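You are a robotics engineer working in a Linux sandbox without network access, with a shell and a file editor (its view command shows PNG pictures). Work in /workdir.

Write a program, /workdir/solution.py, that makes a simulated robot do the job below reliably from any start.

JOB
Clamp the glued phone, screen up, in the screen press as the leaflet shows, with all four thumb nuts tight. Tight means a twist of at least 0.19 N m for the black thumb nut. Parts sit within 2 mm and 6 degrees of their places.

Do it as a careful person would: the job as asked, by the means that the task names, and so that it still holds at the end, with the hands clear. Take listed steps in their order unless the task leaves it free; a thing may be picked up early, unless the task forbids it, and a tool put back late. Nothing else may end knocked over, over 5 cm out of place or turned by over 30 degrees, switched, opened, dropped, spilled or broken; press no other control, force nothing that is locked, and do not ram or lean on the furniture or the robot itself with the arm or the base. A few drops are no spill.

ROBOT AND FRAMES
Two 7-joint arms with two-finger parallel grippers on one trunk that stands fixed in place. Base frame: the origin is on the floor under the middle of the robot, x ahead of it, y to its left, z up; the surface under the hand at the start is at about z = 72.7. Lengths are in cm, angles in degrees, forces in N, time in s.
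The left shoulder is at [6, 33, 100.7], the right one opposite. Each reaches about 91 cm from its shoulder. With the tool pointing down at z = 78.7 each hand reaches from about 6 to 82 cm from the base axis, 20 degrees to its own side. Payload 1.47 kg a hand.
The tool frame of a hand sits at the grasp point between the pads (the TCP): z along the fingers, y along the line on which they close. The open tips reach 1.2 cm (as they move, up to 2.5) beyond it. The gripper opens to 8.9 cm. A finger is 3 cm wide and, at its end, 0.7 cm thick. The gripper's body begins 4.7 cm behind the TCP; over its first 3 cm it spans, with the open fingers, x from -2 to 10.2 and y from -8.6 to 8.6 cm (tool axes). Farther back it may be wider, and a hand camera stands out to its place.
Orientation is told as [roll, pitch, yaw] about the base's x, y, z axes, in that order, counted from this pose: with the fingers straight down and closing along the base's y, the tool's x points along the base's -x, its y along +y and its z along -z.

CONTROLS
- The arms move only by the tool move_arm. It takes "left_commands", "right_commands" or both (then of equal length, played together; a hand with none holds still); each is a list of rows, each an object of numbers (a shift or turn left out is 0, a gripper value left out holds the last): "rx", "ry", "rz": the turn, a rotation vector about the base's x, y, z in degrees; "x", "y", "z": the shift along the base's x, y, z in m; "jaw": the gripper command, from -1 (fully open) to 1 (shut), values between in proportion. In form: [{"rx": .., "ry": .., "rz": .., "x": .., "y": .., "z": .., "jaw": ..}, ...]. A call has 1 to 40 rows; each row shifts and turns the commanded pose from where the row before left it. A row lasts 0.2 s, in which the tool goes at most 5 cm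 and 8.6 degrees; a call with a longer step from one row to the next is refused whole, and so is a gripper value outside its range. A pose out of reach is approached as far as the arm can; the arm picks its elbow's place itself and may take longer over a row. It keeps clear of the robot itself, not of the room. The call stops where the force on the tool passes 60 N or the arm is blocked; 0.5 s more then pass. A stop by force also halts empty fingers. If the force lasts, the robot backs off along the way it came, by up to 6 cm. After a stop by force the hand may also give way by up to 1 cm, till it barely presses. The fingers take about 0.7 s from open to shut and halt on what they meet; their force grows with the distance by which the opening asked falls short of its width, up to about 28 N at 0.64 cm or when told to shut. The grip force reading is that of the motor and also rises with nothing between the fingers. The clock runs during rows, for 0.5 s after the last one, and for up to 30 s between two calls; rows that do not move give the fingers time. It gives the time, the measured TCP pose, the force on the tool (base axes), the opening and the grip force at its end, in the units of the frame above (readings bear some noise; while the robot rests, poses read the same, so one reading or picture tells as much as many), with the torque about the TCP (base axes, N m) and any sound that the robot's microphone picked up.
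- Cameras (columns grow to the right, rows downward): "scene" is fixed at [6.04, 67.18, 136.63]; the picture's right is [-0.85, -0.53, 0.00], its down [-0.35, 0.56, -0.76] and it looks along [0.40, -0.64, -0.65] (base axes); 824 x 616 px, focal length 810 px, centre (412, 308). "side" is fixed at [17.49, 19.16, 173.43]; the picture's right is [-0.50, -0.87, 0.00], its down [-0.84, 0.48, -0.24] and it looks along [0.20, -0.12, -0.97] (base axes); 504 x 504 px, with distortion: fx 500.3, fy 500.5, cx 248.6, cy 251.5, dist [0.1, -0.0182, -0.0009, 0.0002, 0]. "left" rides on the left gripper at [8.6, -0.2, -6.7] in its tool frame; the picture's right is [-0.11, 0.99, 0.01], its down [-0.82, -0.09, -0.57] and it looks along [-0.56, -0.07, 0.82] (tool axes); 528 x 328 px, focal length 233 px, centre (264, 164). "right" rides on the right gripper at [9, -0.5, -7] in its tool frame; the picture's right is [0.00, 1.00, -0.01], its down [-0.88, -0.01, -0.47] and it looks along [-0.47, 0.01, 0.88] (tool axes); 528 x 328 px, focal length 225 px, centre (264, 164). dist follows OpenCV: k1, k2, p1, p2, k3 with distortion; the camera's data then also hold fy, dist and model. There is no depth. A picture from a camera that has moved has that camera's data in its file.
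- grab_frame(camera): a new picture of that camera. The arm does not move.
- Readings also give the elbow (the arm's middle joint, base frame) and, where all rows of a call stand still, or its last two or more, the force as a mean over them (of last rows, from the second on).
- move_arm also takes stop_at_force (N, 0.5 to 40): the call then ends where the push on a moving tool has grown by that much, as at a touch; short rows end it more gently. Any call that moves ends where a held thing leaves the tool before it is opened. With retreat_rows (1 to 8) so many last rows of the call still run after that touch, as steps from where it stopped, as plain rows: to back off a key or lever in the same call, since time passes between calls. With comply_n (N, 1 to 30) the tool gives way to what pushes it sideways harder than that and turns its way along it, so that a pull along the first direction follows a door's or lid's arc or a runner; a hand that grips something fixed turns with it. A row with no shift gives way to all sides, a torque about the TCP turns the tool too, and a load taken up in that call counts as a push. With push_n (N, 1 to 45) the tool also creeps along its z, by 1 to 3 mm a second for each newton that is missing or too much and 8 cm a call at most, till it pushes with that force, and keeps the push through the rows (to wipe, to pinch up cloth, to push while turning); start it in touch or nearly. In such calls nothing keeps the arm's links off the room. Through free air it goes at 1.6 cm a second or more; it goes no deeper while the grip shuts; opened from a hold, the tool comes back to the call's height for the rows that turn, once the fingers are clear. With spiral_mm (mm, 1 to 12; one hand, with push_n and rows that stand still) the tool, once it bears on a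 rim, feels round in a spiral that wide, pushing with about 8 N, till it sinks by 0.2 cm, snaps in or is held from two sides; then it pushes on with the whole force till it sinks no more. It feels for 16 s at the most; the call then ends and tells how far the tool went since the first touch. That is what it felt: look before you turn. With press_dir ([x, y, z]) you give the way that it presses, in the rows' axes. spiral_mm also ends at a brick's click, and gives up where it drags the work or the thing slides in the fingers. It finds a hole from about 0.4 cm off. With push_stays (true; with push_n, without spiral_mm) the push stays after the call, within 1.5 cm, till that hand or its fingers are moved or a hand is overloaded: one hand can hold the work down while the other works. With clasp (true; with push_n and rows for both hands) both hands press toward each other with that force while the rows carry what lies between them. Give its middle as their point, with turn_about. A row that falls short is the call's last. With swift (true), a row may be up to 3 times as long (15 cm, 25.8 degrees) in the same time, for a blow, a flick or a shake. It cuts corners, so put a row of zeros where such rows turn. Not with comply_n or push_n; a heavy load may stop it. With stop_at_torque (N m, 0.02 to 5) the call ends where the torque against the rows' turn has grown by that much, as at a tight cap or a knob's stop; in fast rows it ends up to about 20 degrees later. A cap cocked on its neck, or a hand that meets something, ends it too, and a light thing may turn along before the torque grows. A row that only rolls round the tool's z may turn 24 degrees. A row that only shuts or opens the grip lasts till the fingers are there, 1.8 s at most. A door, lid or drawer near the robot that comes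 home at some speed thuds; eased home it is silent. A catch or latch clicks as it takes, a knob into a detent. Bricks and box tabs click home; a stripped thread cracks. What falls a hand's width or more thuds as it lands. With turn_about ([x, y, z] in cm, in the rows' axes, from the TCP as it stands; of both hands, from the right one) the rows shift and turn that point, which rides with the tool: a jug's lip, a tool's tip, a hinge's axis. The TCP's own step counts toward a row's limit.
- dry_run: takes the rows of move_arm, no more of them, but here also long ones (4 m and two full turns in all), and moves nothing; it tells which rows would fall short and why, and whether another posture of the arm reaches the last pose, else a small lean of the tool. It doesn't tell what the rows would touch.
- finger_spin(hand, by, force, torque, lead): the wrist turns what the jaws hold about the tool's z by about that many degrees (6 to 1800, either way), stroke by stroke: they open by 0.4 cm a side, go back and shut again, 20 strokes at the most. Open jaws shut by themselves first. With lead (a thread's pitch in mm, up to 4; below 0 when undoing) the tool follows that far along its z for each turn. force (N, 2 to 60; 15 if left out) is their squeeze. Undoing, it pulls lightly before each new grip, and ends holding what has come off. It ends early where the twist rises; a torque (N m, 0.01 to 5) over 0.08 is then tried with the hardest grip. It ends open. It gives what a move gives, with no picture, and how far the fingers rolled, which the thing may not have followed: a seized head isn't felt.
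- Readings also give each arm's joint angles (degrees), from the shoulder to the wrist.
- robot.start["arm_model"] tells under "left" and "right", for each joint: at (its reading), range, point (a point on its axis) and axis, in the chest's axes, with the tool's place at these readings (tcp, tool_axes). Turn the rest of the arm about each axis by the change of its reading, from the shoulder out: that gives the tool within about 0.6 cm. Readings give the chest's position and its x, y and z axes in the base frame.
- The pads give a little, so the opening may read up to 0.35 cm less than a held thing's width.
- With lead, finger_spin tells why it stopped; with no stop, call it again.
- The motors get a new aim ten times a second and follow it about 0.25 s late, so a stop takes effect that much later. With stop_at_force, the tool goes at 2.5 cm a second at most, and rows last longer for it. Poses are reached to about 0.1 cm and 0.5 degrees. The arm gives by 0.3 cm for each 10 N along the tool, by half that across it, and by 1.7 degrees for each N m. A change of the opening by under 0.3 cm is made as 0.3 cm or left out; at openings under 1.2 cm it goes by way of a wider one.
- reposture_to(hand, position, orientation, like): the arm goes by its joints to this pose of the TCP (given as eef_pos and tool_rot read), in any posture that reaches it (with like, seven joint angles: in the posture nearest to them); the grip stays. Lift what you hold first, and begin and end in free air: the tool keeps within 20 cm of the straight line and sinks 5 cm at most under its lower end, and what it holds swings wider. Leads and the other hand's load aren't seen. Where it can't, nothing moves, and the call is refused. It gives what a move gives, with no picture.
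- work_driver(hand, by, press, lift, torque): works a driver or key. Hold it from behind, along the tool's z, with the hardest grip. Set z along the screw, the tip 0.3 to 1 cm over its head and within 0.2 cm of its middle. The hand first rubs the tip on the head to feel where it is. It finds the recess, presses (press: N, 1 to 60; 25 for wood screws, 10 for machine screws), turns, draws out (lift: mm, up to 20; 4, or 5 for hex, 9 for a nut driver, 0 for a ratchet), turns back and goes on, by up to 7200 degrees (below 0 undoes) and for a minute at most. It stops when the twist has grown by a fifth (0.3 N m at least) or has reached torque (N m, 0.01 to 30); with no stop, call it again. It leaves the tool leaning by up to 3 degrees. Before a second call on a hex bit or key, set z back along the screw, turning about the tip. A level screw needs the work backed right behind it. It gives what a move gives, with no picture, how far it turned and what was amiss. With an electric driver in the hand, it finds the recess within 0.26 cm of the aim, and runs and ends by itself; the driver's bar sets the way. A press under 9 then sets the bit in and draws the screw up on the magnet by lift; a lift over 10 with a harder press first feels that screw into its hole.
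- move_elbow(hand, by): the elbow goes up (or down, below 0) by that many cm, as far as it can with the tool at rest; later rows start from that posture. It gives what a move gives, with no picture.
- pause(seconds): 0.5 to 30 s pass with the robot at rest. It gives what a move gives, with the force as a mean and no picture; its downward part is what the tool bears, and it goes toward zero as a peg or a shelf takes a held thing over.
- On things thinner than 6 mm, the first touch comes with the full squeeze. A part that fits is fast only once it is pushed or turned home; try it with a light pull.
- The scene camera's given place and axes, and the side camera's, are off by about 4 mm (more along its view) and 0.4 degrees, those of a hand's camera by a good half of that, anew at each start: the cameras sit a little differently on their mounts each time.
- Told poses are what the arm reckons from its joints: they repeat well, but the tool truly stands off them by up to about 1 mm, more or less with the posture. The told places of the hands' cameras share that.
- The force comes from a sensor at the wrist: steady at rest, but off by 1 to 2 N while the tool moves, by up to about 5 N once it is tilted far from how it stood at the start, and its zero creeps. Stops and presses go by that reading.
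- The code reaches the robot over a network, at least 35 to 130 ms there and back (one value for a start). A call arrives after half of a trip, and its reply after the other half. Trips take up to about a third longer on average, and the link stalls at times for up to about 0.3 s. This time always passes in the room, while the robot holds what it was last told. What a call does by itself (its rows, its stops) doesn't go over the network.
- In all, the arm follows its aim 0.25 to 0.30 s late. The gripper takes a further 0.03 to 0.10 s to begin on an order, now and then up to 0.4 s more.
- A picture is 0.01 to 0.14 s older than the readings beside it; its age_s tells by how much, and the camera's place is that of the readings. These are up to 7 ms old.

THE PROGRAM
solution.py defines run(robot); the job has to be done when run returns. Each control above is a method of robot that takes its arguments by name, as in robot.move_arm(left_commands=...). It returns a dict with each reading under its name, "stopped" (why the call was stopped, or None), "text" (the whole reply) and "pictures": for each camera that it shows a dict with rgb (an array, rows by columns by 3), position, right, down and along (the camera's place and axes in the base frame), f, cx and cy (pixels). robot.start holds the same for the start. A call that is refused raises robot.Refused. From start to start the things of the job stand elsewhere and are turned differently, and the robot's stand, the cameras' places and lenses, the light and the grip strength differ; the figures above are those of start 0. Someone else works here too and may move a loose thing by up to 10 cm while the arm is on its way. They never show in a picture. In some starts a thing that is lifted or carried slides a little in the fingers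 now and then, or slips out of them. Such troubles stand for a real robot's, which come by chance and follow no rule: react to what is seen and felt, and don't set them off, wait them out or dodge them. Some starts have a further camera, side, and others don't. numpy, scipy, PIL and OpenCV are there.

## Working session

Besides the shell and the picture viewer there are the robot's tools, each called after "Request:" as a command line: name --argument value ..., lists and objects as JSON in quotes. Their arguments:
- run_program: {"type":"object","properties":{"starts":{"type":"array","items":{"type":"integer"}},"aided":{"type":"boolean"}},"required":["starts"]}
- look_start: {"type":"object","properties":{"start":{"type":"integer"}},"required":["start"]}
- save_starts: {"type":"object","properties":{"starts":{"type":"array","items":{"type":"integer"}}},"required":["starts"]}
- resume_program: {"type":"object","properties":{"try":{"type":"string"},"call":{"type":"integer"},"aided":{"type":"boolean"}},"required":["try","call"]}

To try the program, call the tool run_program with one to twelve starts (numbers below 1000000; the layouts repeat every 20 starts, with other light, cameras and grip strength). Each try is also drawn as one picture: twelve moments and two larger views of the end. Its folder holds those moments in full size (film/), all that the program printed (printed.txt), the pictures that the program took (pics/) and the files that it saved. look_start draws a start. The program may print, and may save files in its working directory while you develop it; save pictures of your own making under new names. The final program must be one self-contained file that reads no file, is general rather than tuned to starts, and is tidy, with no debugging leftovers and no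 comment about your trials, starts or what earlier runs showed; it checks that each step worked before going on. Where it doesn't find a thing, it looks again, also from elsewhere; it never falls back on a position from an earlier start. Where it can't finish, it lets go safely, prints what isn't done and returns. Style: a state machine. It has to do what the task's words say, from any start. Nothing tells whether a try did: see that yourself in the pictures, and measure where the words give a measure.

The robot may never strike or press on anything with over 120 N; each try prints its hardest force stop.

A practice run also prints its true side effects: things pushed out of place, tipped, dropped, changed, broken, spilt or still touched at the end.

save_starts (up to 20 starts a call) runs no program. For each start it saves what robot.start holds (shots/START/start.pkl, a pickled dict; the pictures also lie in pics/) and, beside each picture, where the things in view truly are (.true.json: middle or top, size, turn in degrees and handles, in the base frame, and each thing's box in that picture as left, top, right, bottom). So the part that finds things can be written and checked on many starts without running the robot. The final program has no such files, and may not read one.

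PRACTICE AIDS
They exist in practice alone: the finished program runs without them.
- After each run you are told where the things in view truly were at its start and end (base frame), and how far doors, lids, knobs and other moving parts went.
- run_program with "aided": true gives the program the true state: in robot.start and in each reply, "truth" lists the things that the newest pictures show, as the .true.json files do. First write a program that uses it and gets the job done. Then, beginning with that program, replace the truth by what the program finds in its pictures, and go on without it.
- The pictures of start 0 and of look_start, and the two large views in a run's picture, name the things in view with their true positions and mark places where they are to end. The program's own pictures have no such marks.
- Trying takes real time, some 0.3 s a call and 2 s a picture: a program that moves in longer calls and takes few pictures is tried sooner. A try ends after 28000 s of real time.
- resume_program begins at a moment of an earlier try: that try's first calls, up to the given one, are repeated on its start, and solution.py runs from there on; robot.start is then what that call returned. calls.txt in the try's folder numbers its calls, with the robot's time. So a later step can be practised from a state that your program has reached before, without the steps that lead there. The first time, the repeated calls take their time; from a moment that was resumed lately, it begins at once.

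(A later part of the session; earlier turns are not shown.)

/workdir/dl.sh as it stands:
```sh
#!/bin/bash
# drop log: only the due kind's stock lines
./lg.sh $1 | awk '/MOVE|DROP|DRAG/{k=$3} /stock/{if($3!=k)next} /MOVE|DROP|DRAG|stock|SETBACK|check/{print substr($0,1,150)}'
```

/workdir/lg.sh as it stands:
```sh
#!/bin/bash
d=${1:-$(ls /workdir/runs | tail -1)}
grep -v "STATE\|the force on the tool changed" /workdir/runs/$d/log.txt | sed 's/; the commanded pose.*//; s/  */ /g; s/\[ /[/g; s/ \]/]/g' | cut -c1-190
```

View /workdir/runs/073_start325/film.png

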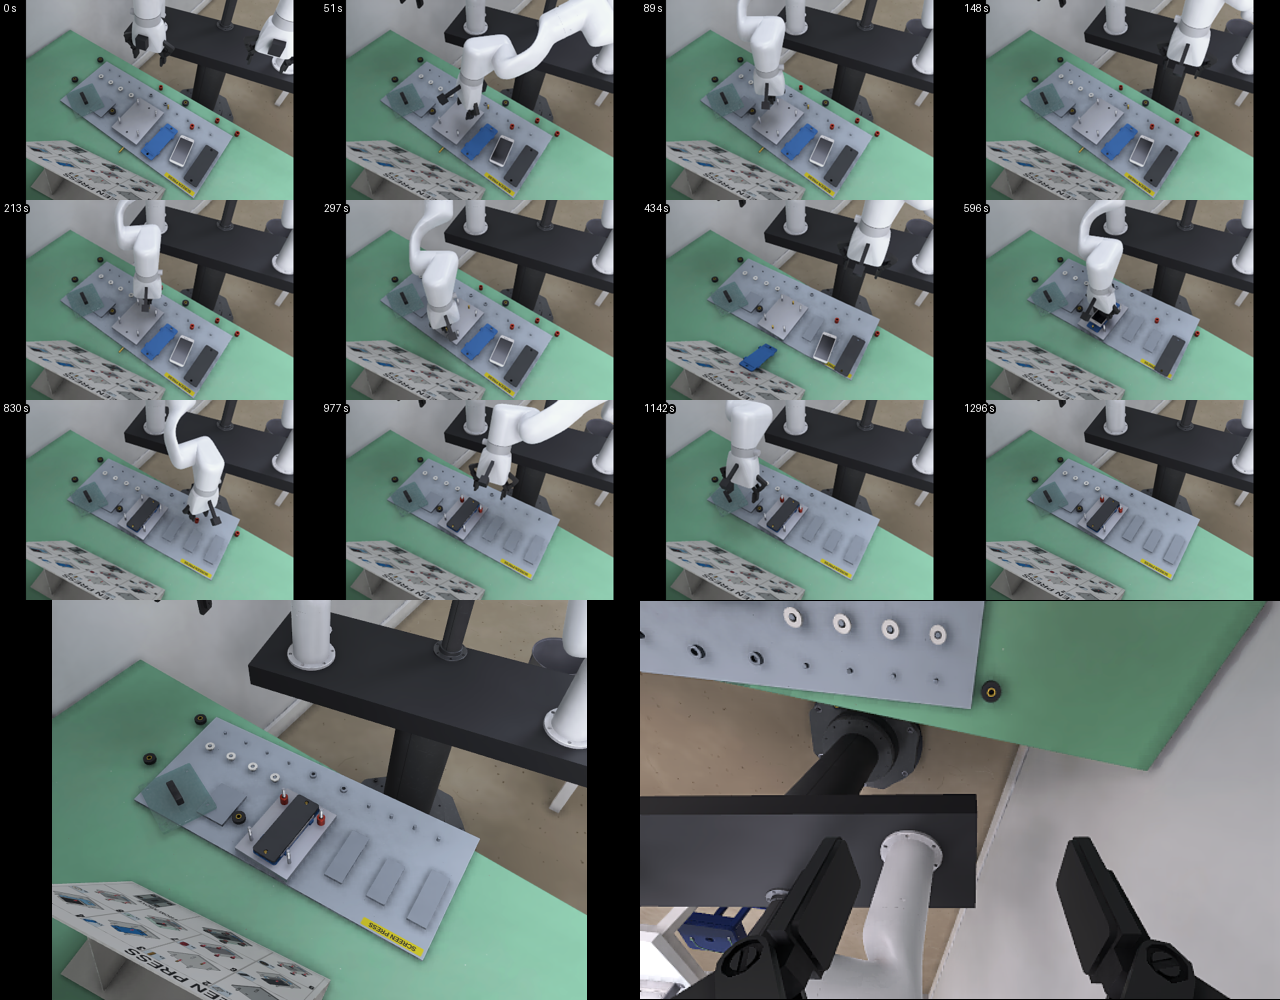

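```bash
cd /workdir && sed -n 163,192p runs/073_start325/calls.txt | cut -c1-260; cat t89.py; python t89.py 073_start325 2 1.0 165 167 175 177
```

```text
163 326.8 s dry_run
164 329.4 s move_arm
165 329.4 s grab_frame
166 333.6 s move_arm
167 333.6 s grab_frame
168 334.9 s move_arm
169 337.9 s move_arm
170 339.3 s move_arm
171 340.7 s move_arm
172 342.5 s move_arm
173 342.6 s dry_run
174 344.4 s move_arm
175 344.4 s grab_frame
176 346.4 s move_arm
177 346.5 s grab_frame
178 347.7 s move_arm
179 349.1 s move_arm
180 349.2 s grab_frame
181 350.5 s move_arm
182 352.5 s move_arm
183 357.7 s move_arm
184 361.9 s move_arm
185 362.9 s move_arm
186 367.7 s move_arm
187 370.5 s move_arm
188 372.4 s reposture_to
189 375.4 s move_arm
190 375.5 s grab_frame
191 378.1 s move_arm
192 378.2 s grab_frame
exec(open('dev.py').read())
d=sys.argv[1]; fs=sorted(glob.glob(f'runs/{d}/v*.pkl'))
ims=[];labs=[]
for n in map(int,sys.argv[4:]):
    f=min(fs,key=lambda f:abs(int(f[-8:-4])-n))
    (h,p,rd),=load(f); ims.append(p['rgb'][...,::-1].copy()); labs.append(f[-8:-4]+h)
montage(ims,'tmp/m.png',int(sys.argv[2]),float(sys.argv[3]),labs)
```

```bash
cd /workdir && cat src/p5_arm.py
```

```text
# ---------------------------------------------------------------- arms

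DOWN = np.diag([-1.0, 1.0, -1.0, 1.0])  # the tool at roll, pitch and yaw 0
FULL_OPEN = 8.88
HAND_LENGTH = 24.7  # from the TCP to the wrist
GIVE = 0.015  # cm by which the arm gives across the tool, for each newton


class Setback(Exception):
    """A step did not go as meant."""


def tool_pose(position, yaw, lean=0.0):
    """At yaw 180 the camera is on the far side of the hand; leaning raises it."""
    return level(position, yaw) @ DOWN @ turned(Y * lean)


def tool_yaw(pose):
    return heading(pose[:3, 1]) - 90


def tool_lean(pose):
    return np.degrees(np.arcsin(pose[2, 0]))


def withdrawn(pose, way):
    """The tool's pose so much farther up, without a shift along the line on which it closes."""
    return shifted(way * unit(Z - pose[:3, 1] * pose[2, 1])) @ pose


def rows_for(poses):
    """Rows of move_arm that lead from the first of these poses through the others."""
    return [dict(zip(("x", "y", "z", "rx", "ry", "rz"),
                     np.r_[(place_of(b) - place_of(a)) / 100, turn_between(a, b)].tolist()))
            for a, b in zip(poses, poses[1:])]


def jaw_row(width):
    return dict(jaw=float(np.clip(1 - 2 * width / FULL_OPEN, -1, 1)))


class Arm:
    def __init__(self, robot, name):
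        self.robot, self.name = robot, name
        self.side = 1 if name == "left" else -1
        self.shoulder = np.array([6.0, 33.0 * self.side, 100.7])
        self.home = tool_pose([38, 44 * self.side, 106], 180)
        self.readings = robot.start
        self.mount_error = np.eye(4)
        self.offset = np.zeros(3)  # of the tool from where the joints put it
        self.gripped = (0, 0)  # the openings between which the fingers have their part
        self.lost = False  # whether a thing has left the fingers since they last moved
        self.tare = 0.0  # the upward force that the sensor last told in free air

    def read(self, key):
        return np.array(self.readings[f"{self.name}_{key}"], float)

    @property
    def pose(self):
        pose = shifted(self.read("eef_pos") + self.offset)
        pose[:3, :3] = Rotation.from_euler("xyz", self.read("tool_rot"), degrees=True).as_matrix()
        return pose @ DOWN

    @property
    def width(self):
        return float(self.read("width"))

    def above(self, pose):
        return self.pose[2, 3] - pose[2, 3]

    def twist_about(self, point):
        """The torque on the tool about an upright axis through the point, in N m."""
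        lever = (place_of(self.pose) - point) / 100
        return self.read("ft_torque")[2] + np.cross(lever, self.read("force"))[2]

    def posture(self, pose):
        """With the elbow up: the reach to spare, the wrist's bend and its twist from the middle."""
        axis = pose[:3, 2]
        wrist = place_of(pose) - HAND_LENGTH * axis - self.shoulder
        forearm = wrist
        for _ in range(3):
            joint = wrist - 7.6 * unit(forearm - axis * (forearm @ axis))
            span, out = np.linalg.norm(joint), unit(joint)
            droop = np.arccos(min((span ** 2 + 35.2 ** 2 - 29.8 ** 2) / (70.4 * span), 1)) + 0.22
            forearm = np.cos(droop) * out - np.sin(droop) * unit(Z - out * out[2])
        return min(63.8 - span, (span - 11.5) / 2), angle_between(forearm, axis), heading(forearm @ pose[:3, :3])

    def between(self, start, goal, step=3.5, turn=7.5):
        """Poses along a straight way that turns the hand the way its last joint can."""
        spin = wrap(tool_yaw(goal) - tool_yaw(start))
        swing = turn_between(start, turned(-Z * spin) @ goal)
        way, origin = place_of(goal) - place_of(start), place_of(start)

        def poses(spin, count):
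            return [shifted(way * s) @ turned(Z * spin * s, origin) @ turned(swing * s, origin)
                    @ start for s in np.linspace(0, 1, count + 1)]

        def worst_twist(spin):
            return np.abs(np.unwrap([self.posture(p)[2] for p in poses(spin, 10)], period=360)).max()

        if abs(spin) > 15 or np.linalg.norm(way) > 15:
            spin = min(spin, spin - 360 * np.sign(spin), key=worst_twist)
        steps = max(np.linalg.norm(way) / step, (abs(spin) + np.linalg.norm(swing)) / turn)
        return poses(spin, int(steps) + 1)[1:]

    def call(self, control, **arguments):
        """Use a control; gives why it was stopped, or None."""
        self.readings = getattr(self.robot, control)(**arguments)
        self.lost |= "left the tool" in (self.readings["stopped"] or "")
        return self.readings["stopped"]

    def play(self, rows, **options):
        for first in range(0, len(rows), 40):
            stopped = self.call("move_arm", **{f"{self.name}_commands": rows[first:first + 40]},
                                **options)
            if stopped:
                return stopped
        return None

    def follow(self, poses, width=None, **options):
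        """Go through the poses and come to rest; gives why it was stopped, or None."""
        rows = rows_for([self.pose] + poses) + [{}, {}]
        if width is not None:
            rows[0].update(jaw_row(width))
        return self.play(rows, **options)

    def go(self, goal, width=None, step=3.5, **options):
        return self.follow(self.between(self.pose, goal, step), width, **options)

    def feel(self, goal, force=5.0, step=0.12, **options):
        """Go slowly toward the goal; tells whether something was met."""
        return bool(self.go(goal, step=step, stop_at_force=force, **options))

    def shift(self, way, step=0.6):
        return self.go(shifted(way) @ self.pose, step=step)

    def bear_down(self, force, seconds, poses=(), **options):
        """Creep straight down till the tool pushes with this force, through the poses and after."""
        rows = rows_for([self.pose, *poses]) + [{}] * round(5 * seconds)
        self.play(rows, push_n=min(force + self.tare, 45), press_dir=[0, 0, -1], **options)
        if self.lost:
            raise Setback("the part has left the fingers")

    def sink(self, goal, force, **options):
        """Creep down past the goal's height, unless the tool bears first; tells whether it did."""
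        while self.above(goal) > 0:
            before = self.pose
            self.bear_down(force, 1.6 + 0.8 * self.above(goal), **options)
            if self.above(before) > -0.1 or self.read("force")[2] > self.tare + force / 2:
                break
        return self.above(goal) <= 0

    def set_width(self, width):
        self.play([jaw_row(width)])
        self.lost = False

    def grip(self, width, squeeze=None):
        """Shut the fingers on a part, on a soft one only by so much; tells whether they have it."""
        soft = squeeze is not None
        self.gripped = max(width - (1.0 if soft else 0.4), 0.12), width + 0.25
        self.set_width(width - (squeeze if soft else 0.8))
        for _ in range(10 * soft):  # the fingers may bounce on it for a while
            before, self.lost = self.width, False
            if not self.play([{}] * 4) and abs(self.width - before) < 0.06:
                break
        return self.holding

    @property
    def holding(self):
        """Whether the opening suits the part; soft ones give so much that it takes a look too."""
        return not self.lost and self.gripped[0] < self.width < self.gripped[1]

    def tuck_elbow(self):
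        """Raise the elbow where it has swung far aside, above all outward, into the room."""
        out = unit(carry(self.pose, -Z * HAND_LENGTH) - self.shoulder)
        elbow, up = self.read("elbow") - self.shoulder, unit(Z - out * out[2])
        swing = self.side * np.degrees(np.arctan2(np.cross(up, out) @ elbow, up @ elbow))
        if not -40 < swing < 20:
            before = self.pose  #DBG
            with contextlib.suppress(self.robot.Refused):
                self.call("move_elbow", hand=self.name, by=20)
            elbow = self.read("elbow") - self.shoulder; log("tuck", self.name, round(swing), round(self.side * np.degrees(np.arctan2(np.cross(up, out) @ elbow, up @ elbow))), distance(before, self.pose))  #DBG

    def can_follow(self, poses):
        picks = np.unique(np.linspace(0, len(poses) - 1, 40).round().astype(int))
        rows = rows_for([self.pose] + [poses[i] for i in picks])
        try:
            reply = self.robot.dry_run(**{f"{self.name}_commands": rows})
        except self.robot.Refused:
            return False
        if "every row" not in reply["text"]: log("dry", reply["text"][:300])  #DBG
        return f"{self.name} hand would fall short" not in reply["text"]

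    def picture(self):
        return self.robot.grab_frame(camera=self.name)["pictures"][self.name]

    def view_of(self, picture, pose, width):
        view = View(picture, shifted(self.offset) @ camera_pose(picture) @ self.mount_error)
        view.covers.append((finger_shape(width), pose, 0.02))
        return view

    def look(self):
        return self.view_of(self.picture(), self.pose, self.width)

    def calibrate(self, shots):
        """Find how the camera truly sits from the fingers in its (picture, pose, width) shots."""
        mounts = [inverse(pose) @ shifted(self.offset) @ camera_pose(picture) for picture, pose, _ in shots]
        views = [View(picture, mount) for (picture, _, _), mount in zip(shots, mounts)]
        mount = mounts[0]
        fingers = fit([finger_outline(width) for _, _, width in shots], np.eye(4), views,
                      (0.15, 0.15, 0.3), 0.2, axes=mount[:3, :3], pivot=place_of(mount),
                      slack=0.1, noise=0.8)
        if fingers.score > 0.6:
            self.mount_error = inverse(fingers.pose @ mount) @ mount
        log("mount", self.name, place_of(self.mount_error), turn_between(np.eye(4), self.mount_error), fingers.score)  #DBG

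    def unwind(self):
        """From anywhere in free air, take the usual posture at the resting place.

        The arm goes by its joints as soon as it can: a straight way swings the elbow outward.
        """
        turn = Rotation.from_matrix((self.home @ DOWN)[:3, :3]).as_euler("xyz", degrees=True)
        for share in (0, 0.3, 0.5, 1):
            if share:
                self.go(shifted(share * (place_of(self.home) - place_of(self.pose))) @ self.pose)
            log("unwind", self.name, share, place_of(self.pose), self.read("elbow"))  #DBG
            with contextlib.suppress(self.robot.Refused):
                return self.call("reposture_to", hand=self.name, position=place_of(self.home).tolist(),
                                 orientation=turn.tolist(), like=[-20, -35, 0, 135, 0, 75, -20])
        raise Setback("the arm does not get to its resting place")
```

View /workdir/tmp/m.png

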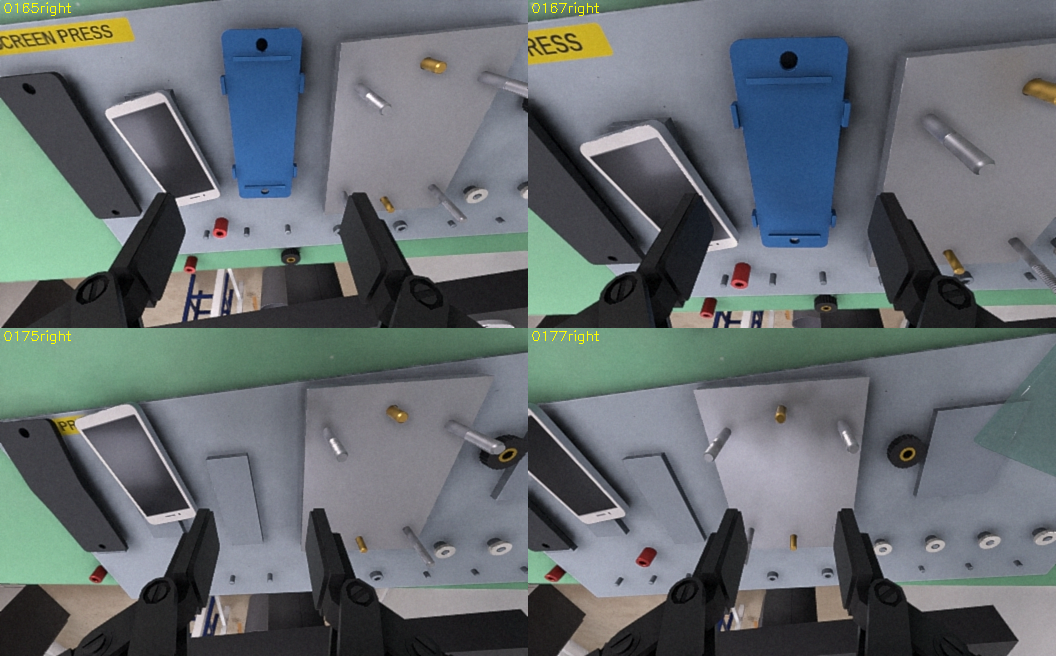

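```bash
cd /workdir && grep -n "SQUEEZES" src/*.py | head; for d in runs/0{47,51,55,61,64,73}_start*; do [ -f $d/log.txt ] && awk -v d=$d '/MOVE/{k=$3} k=="mould" && (/grip /||/left the tool/){printf "%s %s\n", d, substr($0,1,90)}' $d/log.txt; done | sed 's/runs\///; s/  */ /g' | cut -c1-90
```

```text
src/p4_bench.py:7:SQUEEZES = dict(mould=0.5, pad=0.6)  # by how much the fingers shut on the soft kinds
src/p7_job.py:576:        if not arm.grip(width, SQUEEZES.get(part.kind)):
047_start163 [153] grip -0.44 5.6 [ 0. -1. 1.5]
047_start163 [303] grip 0.04 21.7 [ 0.7 -0.6 1.7]
047_start167 [146] grip -0.199 12.9 [-0.1 0.1 2.9]
047_start200 [150] grip -0.51 2.8 [-0.1 -1.4 2.5]
047_start202 [140] grip -0.914 18.9 [ 0. -1.5 3.8]
047_start202 [141] stop: stopped in row 1 (left hand): the held thing left the tool; the c
047_start202 [175] stop: stopped in row 1 (left hand): the held thing left the tool; the c
047_start202 [175] grip -0.474 7.9 [-0.2 -0.1 2.4]
047_start202 [176] stop: stopped in row 4 (left hand): the held thing left the tool; the c
047_start202 [208] grip -0.704 6.7 [ 0.8 -1.9 2.9]
047_start206 [145] grip -0.403 8.7 [-1.4 -2.6 3.8]
047_start211 [142] grip -0.459 5.1 [-0.7 -0.7 2.7]
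047_start212 [138] grip -0.136 15.5 [ 0. -0.6 1.9]
047_start214 [147] grip -0.495 3.2 [ 0.7 -0.2 1.5]
047_start215 [144] grip -0.293 11.2 [-1.3 0.8 3.2]
047_start215 [154] stop: stopped in row 6 (right hand): the held thing left the tool; the 
047_start215 [154] SETBACK stopped in row 6 (right hand): the held thing left the tool; th
047_start215 [207] grip -0.293 10.6 [0.4 0.6 2.7]
047_start217 [155] grip -0.217 12.4 [0.1 0.1 0.8]
047_start218 [136] stop: stopped in row 1 (right hand): the held thing left the tool; the 
047_start218 [136] grip -0.401 6.5 [-0.3 -0.6 -0.2]
047_start218 [137] stop: stopped in row 5 (right hand): the held thing left the tool; the 
047_start218 [169] grip -0.691 22.5 [ 1. -0.8 0.4]
047_start218 [170] stop: stopped in row 2 (left hand): the held thing left the tool; the c
047_start218 [201] stop: stopped in row 1 (right hand): the held thing left the tool; the 
047_start218 [201] grip -0.451 7.7 [-0.4 -0.6 0.2]
047_start218 [202] stop: stopped in row 4 (right hand): the held thing left the tool; the 
047_start218 [233] stop: stopped in row 1 (left hand): the held thing left the tool; the c
047_start218 [233] grip -0.381 6.4 [ 0.8 -0.2 1.7]
047_start218 [251] stop: stopped in row 1 (left hand): the held thing left the tool; the c
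047_start218 [251] grip -0.401 4.8 [ 0.6 -0.7 0.6]
047_start219 [154] grip -0.24 12.4 [-0.4 -0.4 2.4]
051_start221 [180] grip -0.201 12.6 [ 0.1 -2.9 -0.1]
051_start223 [142] grip -0.074 13.3 [-0.7 0.4 2.4]
051_start224 [152] grip -0.151 8.3 [ 0.1 -0.3 0.5]
051_start225 [168] grip -0.301 5.9 [-0.1 -0.5 2.3]
051_start227 [137] grip -0.334 4.0 [-1.2 3. 3.7]
051_start228 [192] stop: stopped in row 1 (right hand): the held thing left the tool; the 
051_start228 [193] grip -0.37 2.9 [0. 0.8 0.3]
051_start229 [142] grip -0.197 8.6 [-0.4 -1.2 0.9]
051_start230 [149] grip -0.289 9.4 [-1.5 -0.8 4.2]
051_start233 [152] grip -0.271 6.8 [-0.1 0.1 2.7]
051_start234 [147] grip -0.337 2.9 [0. 0.2 2.3]
051_start236 [139] grip -0.244 9.5 [0.2 0.1 1.1]
051_start239 [150] grip -0.306 8.2 [-0.7 0.6 0.7]
061_start240 [146] grip -0.335 3.3 [-0.4 -2. 2.7]
061_start240 [153] stop: stopped in row 4 (left hand): the held thing left the tool; the c
061_start240 [153] SETBACK stopped in row 4 (left hand): the held thing left the tool; the
061_start240 [186] grip 0.015 16.5 [ 0.5 -0.1 -0.4]
061_start240 [188] stop: stopped in row 4 (right hand): the held thing left the tool; the 
061_start240 [188] SETBACK stopped in row 4 (right hand): the held thing left the tool; th
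061_start246 [146] grip -0.328 5.3 [ 0.7 -1.2 3.2]
061_start258 [206] grip -0.391 2.3 [0.1 0.2 0.5]
073_start323 [150] grip -0.164 9.3 [-0.7 0.7 3.3]
073_start323 [153] stop: stopped in row 4 (left hand): the held thing left the tool; the c
073_start323 [153] SETBACK stopped in row 4 (left hand): the held thing left the tool; the
073_start323 [186] grip -0.164 9.6 [-0.6 -1.6 4.4]
073_start325 [170] stop: stopped in row 1 (right hand): the held thing left the tool; the 
073_start325 [171] grip -0.46 0.0 [ 0.1 0.6 -0.7]
073_start325 [218] grip -0.34 6.0 [-0.4 0.8 -0.4]
073_start327 [152] grip -0.213 7.7 [-0.7 -0.6 2.7]
073_start329 [172] grip -0.379 2.9 [-0.5 1.4 3. ]
073_start330 [147] grip -0.323 7.3 [-0.9 -0.4 3.2]
073_start330 [366] grip 0.037 16.8 [ 0.2 -0.4 0.3]
073_start330 [386] grip -0.323 7.9 [-1.1 0.7 4. ]
073_start332 [151] grip -0.319 3.4 [1.1 0.6 2.6]
073_start333 [149] grip -0.402 2.5 [0.8 1.7 1.3]
073_start333 [156] stop: stopped in row 4 (right hand): the held thing left the tool; the 
073_start333 [156] SETBACK stopped in row 4 (right hand): the held thing left the tool; th
073_start333 [190] grip 0.038 13.6 [-0.5 0.7 2.2]
073_start334 [145] grip -0.252 4.6 [0. 0.2 1.1]
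073_start336 [138] grip -0.327 5.0 [0.2 0.1 1.4]
073_start337 [141] grip -0.278 6.4 [-0.7 0.6 3. ]
073_start338 [135] grip -0.239 5.3 [1. 0.6 1.9]
073_start339 [156] grip -0.383 2.7 [1.2 0.3 2.2]
```

```bash
cd /workdir && cat build.sh; ls -t *.py | head -20; grep -n "PLAY *=\|^WIDTHS" src/*.py; cat dbg*.py 2>/dev/null | head -80
```

```text
#!/bin/bash
# [R=checkpoint] build.sh [extra.py] : debug build
cd /workdir
cat src/p1*.py dbg.py src/p[2-9]*.py $1 > solution.py
if [ -n "$R" ]; then sed -i "s#^RESUME = None#RESUME = '/workdir/$(ls $R | tail -1)'#" solution.py; fi
python -m py_compile solution.py
solution.py
final_073.py
x_open.py
e69.py
t103.py
t102.py
e68.py
t101.py
x_w.py
x_drop.py
t100.py
e67.py
t99.py
e66.py
t98.py
t97.py
t96.py
e65.py
t95.py
t94.py
src/p6_plan.py:3:WIDTHS = dict(dowel=0.75, mould=5.6, phone=5.56, pad=5.4, sleeve=1.7, plate=1.42, washer=2.09,
src/p6_plan.py:12:PLAY = 1.2  # by so much the fingers open wider than a part
import pickle, time, os
np.set_printoptions(precision=2, suppress=True, linewidth=250)
CALLS = [0]
def log(*a):
    with open("log.txt", "a") as f:
        print(f"[{CALLS[0]}]", *[round(float(x), 3) if isinstance(x, (float, np.floating)) else x for x in a], file=f)
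class Counted:
    def __init__(s, r):
        s.r, s.start, s.Refused, s.last = r, r.start, r.Refused, r.start
    def __getattr__(s, n):
        if n.startswith('__'): raise AttributeError(n)
        def f(**k):
            CALLS[0] += 1
            o = getattr(s.r, n)(**k)
            if n == "grab_frame":
                pickle.dump(dict(o, last={k: v for k, v in s.last.items() if k != "pictures"}), open(f"v{CALLS[0]:04d}.pkl", "wb"))
            elif n != "dry_run":
                s.last = o
                if o["stopped"]: log("  stop:", o["stopped"][:170])
            return o
        return f
RESUME = None
def checkpoint(job, state):
    r = job.robot
    for o in [job] + job.arms: o.robot = None
    for a in job.arms: a.readings = {k: v for k, v in a.readings.items() if k != "pictures"}
    class P(pickle.Pickler):
        def persistent_id(s, o):
            return o.__name__ if isinstance(o, type) and globals().get(o.__name__) is o else None
    P(open(f"c{CALLS[0]:04d}_{state.name}.pkl", "wb")).dump((job, state.name, CALLS[0]))
    for o in [job] + job.arms: o.robot = r
def unpickle(f):
    class U(pickle.Unpickler):
        def persistent_load(s, n): return globals()[n]
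    return U(open(f, "rb")).load()
def restore(robot):
    job, state, CALLS[0] = unpickle(RESUME)
    for o in [job] + job.arms: o.robot = robot
    for a in job.arms: a.readings = robot.start if "left_eef_pos" in robot.start else a.readings
    return job, State[state]
def resume(robot):
    job, state = restore(robot)
    job.run(state)
def resume(robot):
    job, state = restore(robot)
    job.bench.set_scale(job.bench.scale); vars(job.bench).setdefault('base', job.bench.kit)
    for k, v in vars(Job(robot)).items(): vars(job).setdefault(k, v)
    job.run(state)
def resume(robot):
    job, state = restore(robot)
    job.bench.set_scale(job.bench.scale); vars(job.bench).setdefault('base', job.bench.kit)
    fresh = Job(robot)
    for k, v in vars(fresh).items(): vars(job).setdefault(k, v)
    for a, b in zip(job.arms, fresh.arms):
        for k, v in vars(b).items(): vars(a).setdefault(k, v)
    job.state = state
    job.run()
def resume(robot):
    job, state = restore(robot)
    job.bench.set_scale(job.bench.scale); vars(job.bench).setdefault('doubted', [])
    fresh = Job(robot)
    for k, v in vars(fresh).items(): vars(job).setdefault(k, v)
    for a, b in zip(job.arms, fresh.arms):
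        for k, v in vars(b).items(): vars(a).setdefault(k, v)
    job.state = state
    job.run()
```

```bash
cd /workdir && ./dl.sh 073_start339 | tail -42; ./lg.sh 073_start339 | grep -n "60 N\|passed\|force" | head
```

```text
[278] MOVE pad left 12.225 relays 1 [65.89 18.66 73.8] yaw/lean [188. 10. 188. 10.] seat None 
[299] MOVE pad right 2.212 relays 0 [68.34 1.57 73.8] yaw/lean [188. 10. 188. 10.] seat 0 
[338] check pad [0.09 0.04 0.] [-1.41 0.12 0.39] 0.895 610.6
[339] MOVE sleeve right 3.331 relays 0 [51.67 1.24 73.68] yaw/lean [218. 0. 278. 0.] seat 3 
[361] check sleeve [0.08 -0.05 0.] [0.02 -0.13 -0.] 0.909 650.6
[362] MOVE sleeve right 3.41 relays 0 [53.56 -7.67 73.68] yaw/lean [203. 0. 278. 0.] seat 1 
[388] check sleeve [0.05 -0.02 0.] [0.64 0.07 0.] 0.912 694.9
[389] MOVE sleeve right 6.336 relays 0 [53.71 19.01 73.68] yaw/lean [248. 20. 263. 20.] seat 2 
[413] check sleeve [0.05 -0.01 0.] [-0.29 0.11 -0.] 0.926 736.5
[414] MOVE sleeve right 6.719 relays 0 [47.81 8.43 72.94] yaw/lean [278. 20. 263. 20.] seat 0 
[437] check sleeve [0.03 0.07 0.] [-0.38 -0.13 0.] 0.936 778.0
[438] MOVE plate right 0.497 relays 0 [73.75 -36.58 73.54] yaw/lean [105. -3. 188. 0.] seat 0 
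[470] check plate [0.07 -0.01 0.] [0.12 -0.02 -0.06] 0.94 827.1
[471] MOVE washer right 1.953 relays 0 [63.7 -27.93 73.72] yaw/lean [203. 0. 188. 0.] seat 1 
[494] check washer [-0.03 -0.05 0.] [0.09 -0.25 0.] 0.77 866.3
[495] MOVE washer right 2.194 relays 0 [62.96 -22.12 73.72] yaw/lean [218. 0. 188. 0.] seat 3 
[525] check washer [-0.06 0.02 0.] [0.07 0.05 0.] 0.837 912.0
[526] MOVE washer right 3.014 relays 0 [64.6 -33.8 73.72] yaw/lean [158. 10. 188. 10.] seat 2 
[549] check washer [-0. -0. 0.] [-0.13 0.13 0.] 0.851 949.0
[550] MOVE washer right 3.71 relays 0 [65.43 -39.66 73.72] yaw/lean [158. 10. 203. 10.] seat 0 
[560] SETBACK stopped in row 12 (right hand): the held thing left the tool
[583] stock washer [83.26 -18.09 72.21] t0 q0.71
[583] SETBACK no washer is within reach 
[606] stock washer [83.23 -18.1 72.21] t0 q0.69
[606] DRAG washer [0. 2. 0.]
[612] DRAG washer end [0.16 1.94 -0.06] [0.3 -1.7 4.3]
[637] stock washer [83.67 -16.07 72.21] t0 q0.91
[637] DRAG washer [-1. 1.73 0.]
[644] DRAG washer end [0. 0.47 0.19] [0. 0.2 -0.7]
[668] stock washer [84.56 -15.77 72.21] t0 q0.76
[668] stock washer [84.49 -15.77 72.45] t14 q0.83
[668] SETBACK no washer is within reach 
[691] stock washer [84.52 -15.78 72.21] t0 q0.87
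[691] stock washer [84.52 -15.78 72.21] t0 q0.87 [77.84 -8.96 76.93] t92 q0.53 [77.86 -11.7 74.02] t92 q0.52
[693] MOVE washer right 20.575 relays 1 [77.84 -8.96 76.93] yaw/lean [188. 28. 98. 30.] seat None 
[695] SETBACK the washer is not where it was seen 
[719] stock washer [84.53 -15.8 72.21] t0 q0.87
[719] stock washer [84.53 -15.8 72.21] t0 q0.87
[719] SETBACK no washer is within reach 
[742] stock washer [84.55 -15.77 72.21] t0 q0.78
[742] stock washer [84.55 -15.77 72.21] t0 q0.78
[742] SETBACK no washer is within reach 
292:[644] stop: stopped in row 10 (right hand): the force on the tool passed its limit at 60 N (the readings are from after the stop)
```

```bash
cd /workdir && python t100.py 073_start339 560 745 83.3 -18 72.2 60 >/dev/null; cat t100.py; ./lg.sh 073_start339 | awk -F'[][]' '$2>=606 && $2<=648' | grep -v stock | cut -c1-150
```

```text
# t100.py RUN lo hi x y z half : crops of the logged views
exec(open('dev.py').read())
run,lo,hi=sys.argv[1],int(sys.argv[2]),int(sys.argv[3]);spot=np.array(list(map(float,sys.argv[4:7])));half=float(sys.argv[7])
job=ckpt(run,hi);C=[int(os.path.basename(f)[1:5]) for f in sorted(glob.glob(f'runs/{run}/v0*.pkl'))]
V=[viewat(job,run,c) for c in C if lo<c<=hi];ims=[]
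for v in sorted(V,key=lambda view:(not view.sees(spot[None],40)[0],np.linalg.norm(place_of(view.pose)-spot)))[:3]:
    u=v.project(spot[None])[0];h=int(half*v.focal/np.linalg.norm(place_of(v.pose)-spot))
    ims.append(cv2.resize(cv2.getRectSubPix(np.ascontiguousarray(v.image[...,::-1].astype(np.uint8)),(2*h,2*h),(float(u[0]),float(u[1]))),(300,300),interpolation=cv2.INTER_CUBIC))
montage(ims,'tmp/m.png',3,1.0)
[606] again [0.23 0.04 0.] -0.097 0.785 0
[606] DRAG washer [0. 2. 0.]
[608] tuck right 33 12 0.09
[611] touch right [-0.02 -0.1 -0.01] -140.0 30.0
[612] DRAG washer end [0.16 1.94 -0.06] [0.3 -1.7 4.3]
[616] unwind right 0 [47.91 -16.16 102.] [8.3 -31.79 130.39]
[626] unwind right 0 [48.04 -13.63 102.01] [9.11 -30.91 130.2]
[629] tuck left 23 18 0.104
[636] tuck left 20 7 0.094
[637] again [0.2 0.08 0.] 0.029 0.844 0
[637] DRAG washer [-1. 1.73 0.]
[638] unwind left 0 [47.92 7.99 101.97] [11.38 30. 129.8]
[643] touch right [0.01 0.08 -0.03] -160.0 30.0
[644] stop: stopped in row 10 (right hand): the force on the tool passed its limit at 60 N (the readings are from after the stop)
[644] DRAG washer end [0. 0.47 0.19] [0. 0.2 -0.7]
[648] unwind right 0 [48. -15.51 102.04] [8.41 -31.3 130.3]
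```

```bash
cd /workdir && cat src/p6_plan.py
```

```text
# ---------------------------------------------------------------- planning

WIDTHS = dict(dowel=0.75, mould=5.6, phone=5.56, pad=5.4, sleeve=1.7, plate=1.42, washer=2.09,
              nut=2.8)
# Heights of the fingers' lowest corner above a part's underside, the better first.
TIP_HEIGHTS = dict(dowel=(1.1, 1.6), mould=(-0.04,), phone=(0.05, 0.3), pad=(-0.02, 0.15),
                   sleeve=(0.3, 1.0), plate=(1.1,), washer=(-0.35, -0.04), nut=(0.3, 0.85))
# For each way in which a part may fall: how far beyond its middle that corner goes to give it
# a quarter turn, and how far above the ground the part then has to be let go.
FALLS = dict(dowel=[(lying, 0.89, 0)], washer=[(lying, 1.2, 0), (overturned, 0.3, 0)],
             sleeve=[(lying, 0.82, 0.9)], nut=[(lying, 1.95, 0), (overturned, 1.0, 0.33)])
PLAY = 1.2  # by so much the fingers open wider than a part
RELAY_COST = 8.0
OVERREACH = 16  # the wrist goes no farther beyond the tray's ends, where the room is unknown
NOTCH = 7.5  # the turn from one pose of a stroke to the next


@dataclass(eq=False)
class Grip:
    tool: np.ndarray  # the tool's pose in the part's frame
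    width: float
    cost: float
    overhang: float  # how far the fingers reach below the upright part
    drop: float = 0.0  # and below the part that they have turned

    @property
    def upright(self):
        """Whether it is a grip from above on the standing part."""
        return self.tool[2, 2] < -0.8


@dataclass
class Move:
    """A part's way from where it lies to its seat, or to a place from where it gets there."""
    part: Part
    cost: float = 0.0
    arm: Arm = None
    grip: Grip = None
    pick: np.ndarray = None  # poses of the tool
    place: np.ndarray = None
    seat: int = None
    leaning: bool = False  # whether the grip is for the part's stand-in

    @property
    def goal(self):
        return self.place @ inverse(self.grip.tool)

    @property
    def toppling(self):
        """Whether a flat part is set down on an edge."""
        return self.part.kind in FLAT and tilt_of(self.goal) > 20

    @property
    def target(self):
        """The pose and the width of what the fingers go for."""
        return stand_in(self.part, self.grip.width) if self.leaning else (self.part.pose, self.grip.width)


def stand_in(part, width):
    """Pose and width of the level part for which fingers take one that leans on a long edge."""
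    roll, height = np.arcsin(part.pose[2, 1]), HEIGHTS[part.kind]
    across = width * np.cos(roll) + height * abs(np.sin(roll))
    rise = 0.1 + tip_reach(across) - tip_reach(width) - width * abs(np.sin(roll)) / 2
    return part.pose @ turned(-X * np.degrees(roll)) @ shifted([0, -height * np.sin(roll) / 2, rise]), across


def grips_for(kind, scale):
    """All the grips on a kind of part: from above as it stands, and as it may have fallen."""

    def by_corner(frame, x, height, lean, cost, width=WIDTHS[kind]):
        tip = tip_reach(width * scale) + SKIN
        corners = np.array([[-1.5, 0, tip], [1.5, 0, tip]])
        tool = frame @ tool_pose([x, 0, height], 180, lean) @ shifted(-corners[int(lean < 0)])
        return Grip(tool, width * scale, cost, max(0, -carry(tool, corners)[:, 2].min()))

    top = part_shape(kind).cloud[:, 2].max() * scale
    leans = (0, 10, 20, 30) + (45,) * (kind != "pad")
    alongs = (0,) if kind in ROUND else (1.2,) if kind == "pad" else (0, -1.2, 1.2)
    yaws = (0, 180) if kind == "phone" else (0,)
    for yaw, lean, (rank, low), along in itertools.product(yaws, leans, enumerate(TIP_HEIGHTS[kind]), alongs):
        x = along - min(1.5, 0.4 * (top - low) / max(np.tan(np.radians(lean)), 0.01))
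        yield by_corner(turned(Z * yaw), x, low, lean, lean / 15 + rank + abs(along))
    for fallen, beyond, drop in FALLS.get(kind, ()):
        # Taken with the hand leaning back, it makes a quarter turn as the hand leans far forward.
        floor = inverse(fallen(kind, scale))
        yield replace(by_corner(floor, beyond, 0, -28, 4.8), drop=drop)
        middle = (WIDTHS if fallen is lying else HEIGHTS)[kind] * scale / 2
        yaws = (0,) if fallen is overturned else range(0, 180 if kind in REVERSIBLE else 360, 90)
        for yaw, high, (x, lean, cost) in itertools.product(yaws, (False, True), (
                (-1.5, 0, 2), (-0.6, 15, 3.5), (-0.2, 30, 5), (-0.5, 0, 5), (-2.5, 0, 5), (-0.2, 45, 7))):
            by_ends = yaw % 180 > 0
            yield by_corner(floor @ turned(Z * yaw), x, high * (middle - 0.12), lean,
                            cost + 3 * high + 2 * by_ends, (HEIGHTS if by_ends else WIDTHS)[kind])


def symmetries(kind, scale):
    spins = [turned(Z * a) for a in range(0, 360, 15 if kind in ROUND else 180)]
    if kind in REVERSIBLE:
        spins += [overturned(kind, scale) @ spin for spin in spins]
    return spins[:1] if kind == "phone" else spins


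def gap_to(boxes, points):
    """The least distance from boxes to points that are given in the boxes' frame."""
    outside = np.maximum(np.abs(points[:, None] - boxes[:, :3]) - boxes[:, 3:], 0)
    return np.sqrt((outside ** 2).sum(2).min(initial=100.0))


def corners_of(boxes):
    return (boxes[:, None, :3] + boxes[:, None, 3:] * lattice(*[(-1, 1)] * 3)).reshape(-1, 3)


def cheapest(ways):
    """The way, given as (cost, ...), that costs least."""
    cost, *way = min(ways, key=lambda way: way[0], default=[np.inf])
    if cost == np.inf:
        raise Setback("a place on the press is out of reach")
    return way


class Planner:
    """Chooses hand and grip so that the hand reaches, and stays clear of, everything."""

    def __init__(self, bench, arms, kind):
        self.bench, self.arms, self.kind = bench, arms, kind
        self.grips = list(grips_for(kind, bench.scale))
        self.width = WIDTHS[kind] * bench.scale

    def crowding(self, tool, obstacles, width, play=PLAY):
        """What it costs that things are near the hand in this pose; infinite if they touch it."""
        fingers = finger_boxes(width, play)
        fingers[:, 2] += SKIN
        tips, body = carry(tool, corners_of(fingers)), carry(tool, corners_of(HAND_BOXES))
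        local = carry(inverse(tool), obstacles)
        near = (obstacles[:, 2] > tips[:, 2].min() + 0.08) & (np.abs(local[:, 0]) < 3)
        room = min(gap_to(fingers, local[near]),
                   gap_to(HAND_BOXES, local[obstacles[:, 2] > body[:, 2].min() - 1.5]) - 0.3)
        points = np.vstack([tips + 0.1 * Z, body - 0.4 * Z])
        wrist = carry(inverse(self.bench.kit) @ tool, -Z * HAND_LENGTH)
        if (room < 0.05 or (points[:, 2] < self.bench.ground(points)).any()
                or abs(wrist[1]) > TRAY[3] + OVERREACH):
            return np.inf
        return 4 * max(0, 0.8 - room)

    def holds(self, pose, but, guided=False, grips=None):
        """For each (arm, grip) that can hold a part in this pose: the cost and the tool's pose.

        A part that is guided may be let go a little above the pose.
        """
        obstacles = self.bench.obstacles(but)
        obstacles = obstacles[np.linalg.norm((obstacles - place_of(pose))[:, :2], axis=1) < 24]
        found = {}
        for grip, spin in itertools.product(grips or self.grips, symmetries(self.kind, self.bench.scale)):
            tool = pose @ spin @ grip.tool
            tool[2, 3] += grip.overhang if guided else grip.drop * (tool[2, 0] > 0)
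            if abs(tool[2, 1]) > (0.25 if self.kind in ROUND else 0.85) or tool[2, 2] > -0.4 or tool[2, 0] < -0.52:
                continue
            costs = {arm: self.strain(arm, tool) for arm in self.arms}
            if min(costs.values()) < np.inf:
                crowding = self.crowding(tool, obstacles, grip.width)
                for arm, cost in costs.items():
                    if cost + crowding < found.get((arm, grip), (np.inf,))[0]:
                        found[arm, grip] = cost + crowding, tool
        return found

    @staticmethod
    def strain(arm, tool):
        spare, bend, twist = arm.posture(tool)
        across = -arm.side * tool[1, 3]
        if spare < 0.5 or not 12 < bend < 115 or abs(twist) > 166 or across > 26:
            return np.inf
        return ((twist / 130) ** 2 + max(0, abs(twist) - 145) / 8 + max(0, 4 - spare) / 3
                + max(0, 25 - bend) / 8 + max(0, across - 5) / 10)

    def touches(self, point, busy):
        """Ways to put shut fingertips on a point: (cost, arm, the tool's pose)."""
        obstacles, ways = self.bench.obstacles(), []
        beside = np.linalg.norm((obstacles - point)[:, :2], axis=1) > 1.0
        obstacles = obstacles[beside & (obstacles[:, 2] > point[2] + 0.2)]
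        for arm, yaw, lean in itertools.product(self.arms, range(60, 301, 20), (0, 10, 20, 30)):
            tool = tool_pose(point, yaw, lean) @ shifted([min(lean / 14, 1.4), 0, -tip_reach(0) - SKIN])
            tool[2, 3] += (1.5 - min(lean / 14, 1.4)) * np.sin(np.radians(lean))
            cost = self.strain(arm, tool) + lean / 15 + (arm is not busy)
            ways.append((cost + self.crowding(tool, obstacles, 0, 0), arm, tool))
        return [way for way in ways if way[0] < np.inf]

    def swivel(self, arm, tool, axis):
        """Turns about an upright axis that the hand has room for, over a quarter turn at most."""
        obstacles = self.bench.obstacles()

        def free(angle):
            pose = turned(Z * angle, axis) @ tool
            return self.strain(arm, pose) + self.crowding(pose, obstacles, self.width, 0) < 4.5

        less, more = sorted((list(itertools.takewhile(free, side * 2 * NOTCH * np.arange(1, 7)))
                             for side in (-arm.side, arm.side)), key=len)
        return (more + less)[:6]

    def pinches(self, dowel, busy):
        """The best arm, and two of its poses, to pinch a fitted dowel from two directions."""
        obstacles, ways = self.bench.obstacles(dowel), []
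        tools = [(grip.cost, dowel.pose @ turned(Z * angle) @ grip.tool)
                 for grip in self.grips if grip.upright for angle in range(0, 360, 15)]
        for arm in self.arms:
            rated = [(cost + self.strain(arm, tool), tool) for cost, tool in tools]
            rated = [(cost + self.crowding(tool, obstacles, self.width), tool) for cost, tool in rated if cost < np.inf]
            ways += [(a[0] + b[0] + 12 * abs(a[1][:, 1] @ b[1][:, 1]) + (arm is not busy), arm, a[1], b[1])
                     for a, b in itertools.combinations(rated, 2)]
        return cheapest(ways)

    def strokes(self, nut, busy):
        """Ways to turn a nut on its stud, the best first: (arm, clockwise poses of the tool)."""
        obstacles, ways = self.bench.obstacles(nut), []
        grips = [grip for grip in self.grips if grip.upright][::len(TIP_HEIGHTS["nut"])]
        for arm, grip in itertools.product(self.arms, grips):
            tools = [nut.pose @ turned(-Z * angle) @ grip.tool for angle in np.arange(0, 360, NOTCH)]
            first = np.argmax([arm.posture(tool)[2] for tool in tools])
            for free, run in itertools.groupby(tools[first:] + tools[:first], key=lambda tool: (
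                    self.strain(arm, tool) < 4.5 and arm.posture(tool)[0] > 1.2
                    and self.crowding(tool, obstacles, self.width) < 0.5)):
                run = list(run)
                if free and len(run) > 5:
                    upright = run[0][2, 2] < -0.999
                    ways.append((len(run) * (1 + upright) * (1 + 0.2 * (arm is busy)), arm, run))
        return [way[1:] for way in sorted(ways, key=lambda way: -way[0])]

    def goals(self, part):
        """For each (arm, grip): the cost, the tool's pose and the number of the best free seat."""
        found = {}
        for number in self.bench.free_seats(self.kind):
            for key, (cost, tool) in self.holds(self.bench.seat(self.kind, number), part, True).items():
                if cost < found.get(key, (np.inf,))[0]:
                    found[key] = cost, tool, number
        return found

    def spots(self, part):
        """Poses in which a part can be set down, to be taken anew."""
        bench, kind = self.bench, self.kind
        places = [(x, y) for x in (-5.5, -8.0, -14.5) for y in (-32, -25, -19, -13, 0, 13, 19, 25)]
        places += [riser[:2] for riser in RISERS]
        rests = [turned(Z * a) for a in range(0, 360 if kind in ("phone", "nut") else 180, 45)]
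        if kind in ROUND and tilt_of(part.pose) > 45:
            places = [(0, 0), (-11, 0), (-6.5, 13), (-6.5, 22), (-3.5, -26)] + places[-4:]
            rests = [rest @ lying(kind, bench.scale) for rest in rests]
            rests += dict(sleeve=[np.eye(4)], nut=[np.eye(4), overturned(kind, bench.scale)]).get(kind, [])
            if kind == "dowel":  # by a rim, since the fingers that stand it up reach below it
                for side in (-1, 1):
                    yield bench.on_press(0.7 - PRESS[2], 2.3 * side, 0)
                    yield bench.on_press(0, side * (PRESS[3] - 0.7), 0)
                    for x in (-10, -6, 2):
                        yield bench.at(x, TRAY[1] + side * (TRAY[3] - 0.7), TRAY_TOP)
        elif kind in ROUND:
            rests = rests[:1]
        obstacles, cloud = bench.obstacles(part), bench.shapes[kind].cloud
        box = np.r_[bench.shapes[kind].middle, np.ptp(cloud, axis=0) / 2 + 1.5 * Z][None]
        for (x, y), rest in itertools.product(places, rests):
            pose = bench.at(x, y, 0)
            pose[2, 3] = floor = bench.ground(place_of(pose)[None])[0]
            higher = obstacles[obstacles[:, 2] > floor + 0.05]
            if gap_to(box, carry(inverse(pose @ rest), higher)) > 0.7:
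                yield pose @ rest

    def topplings(self, part):
        """Moves that take a flat part that stands on a long edge by its faces, to lay it on its back."""
        side, thickness = np.sign(part.pose[2, 1]), HEIGHTS[self.kind] * self.bench.scale
        edge = Y * side * self.width / 2
        frame = shifted(edge + Z * thickness / 2) @ turned(-X * 90 * side)
        grips = [Grip(frame @ tool_pose(0.3 * Z, yaw, lean), thickness, lean / 15, 0)
                 for yaw in (0, 180) for lean in (0, 15, 30)]
        picks = self.holds(part.pose, part, grips=grips)
        return [Move(part, RELAY_COST + cost + key[1].cost + picks[key][0], *key, picks[key][1], tool)
                for spot in self.spots(part)
                for key, (cost, tool) in self.holds(spot @ turned(X * 48 * side, -edge), part, grips=grips).items()
                if key in picks]

    def ways_out(self, part):
        """Level ways along which a part can slide to where a grip has room: (cost, way)."""
        bench, kind = self.bench, self.kind
        things = bench.obstacles(part)
        things = KDTree(things[things[:, 2] > bench.ground(things) + 0.1])

        def room(pose):
            return things.query(bench.cloud(Part(kind, pose)))[0].min()

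        for direction in compass(12):
            pose = bench.settled(kind, part.pose)[0]
            for far in spread(0.5, 5, 0.5):
                least = min(room(pose), 0.6) - 0.1
                pose, fall = bench.settled(kind, shifted(0.5 * direction) @ pose)
                if fall < -0.3 or room(pose) < least:
                    break
                if far > 1.2:
                    holds = self.holds(stand_in(Part(kind, pose), self.width)[0] if kind in FLAT else pose, part)
                    yield from ((far + cost, far * direction) for cost, _ in holds.values())

    def moves(self, part, relays=0):
        """The first moves of the ways that bring a part to a seat with so many stops."""
        goals = self.goals(part)
        stops = [self.holds(spot, part) for spot in self.spots(part)] if relays else []
        for _ in range(relays):
            onward, goals = goals, {}
            for holds in stops:
                rest = min((cost + key[1].cost + onward[key][0] for key, (cost, _) in holds.items()
                            if key in onward), default=np.inf)
                for key, (cost, tool) in holds.items():
                    if cost + rest + RELAY_COST < goals.get(key, (np.inf,))[0]:
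                        goals[key] = cost + rest + RELAY_COST, tool, None
        poses = {False: part.pose}
        slope = abs(part.pose[2, 1]) if relays and self.kind in FLAT else 0  # set down, it falls flat
        if 0.03 < slope < 0.72:
            poses[True] = stand_in(part, self.width)[0]
        moves = [Move(part, cost + grip.cost + 3 * leaning + goals[arm, grip][0], arm, grip, tool,
                      *goals[arm, grip][1:], leaning)
                 for leaning, pose in poses.items()
                 for (arm, grip), (cost, tool) in self.holds(pose, part).items()
                 if (arm, grip) in goals and not (grip.drop and tool[2, 0] > 0)]
        return moves + (self.topplings(part) if slope > 0.58 else [])
```

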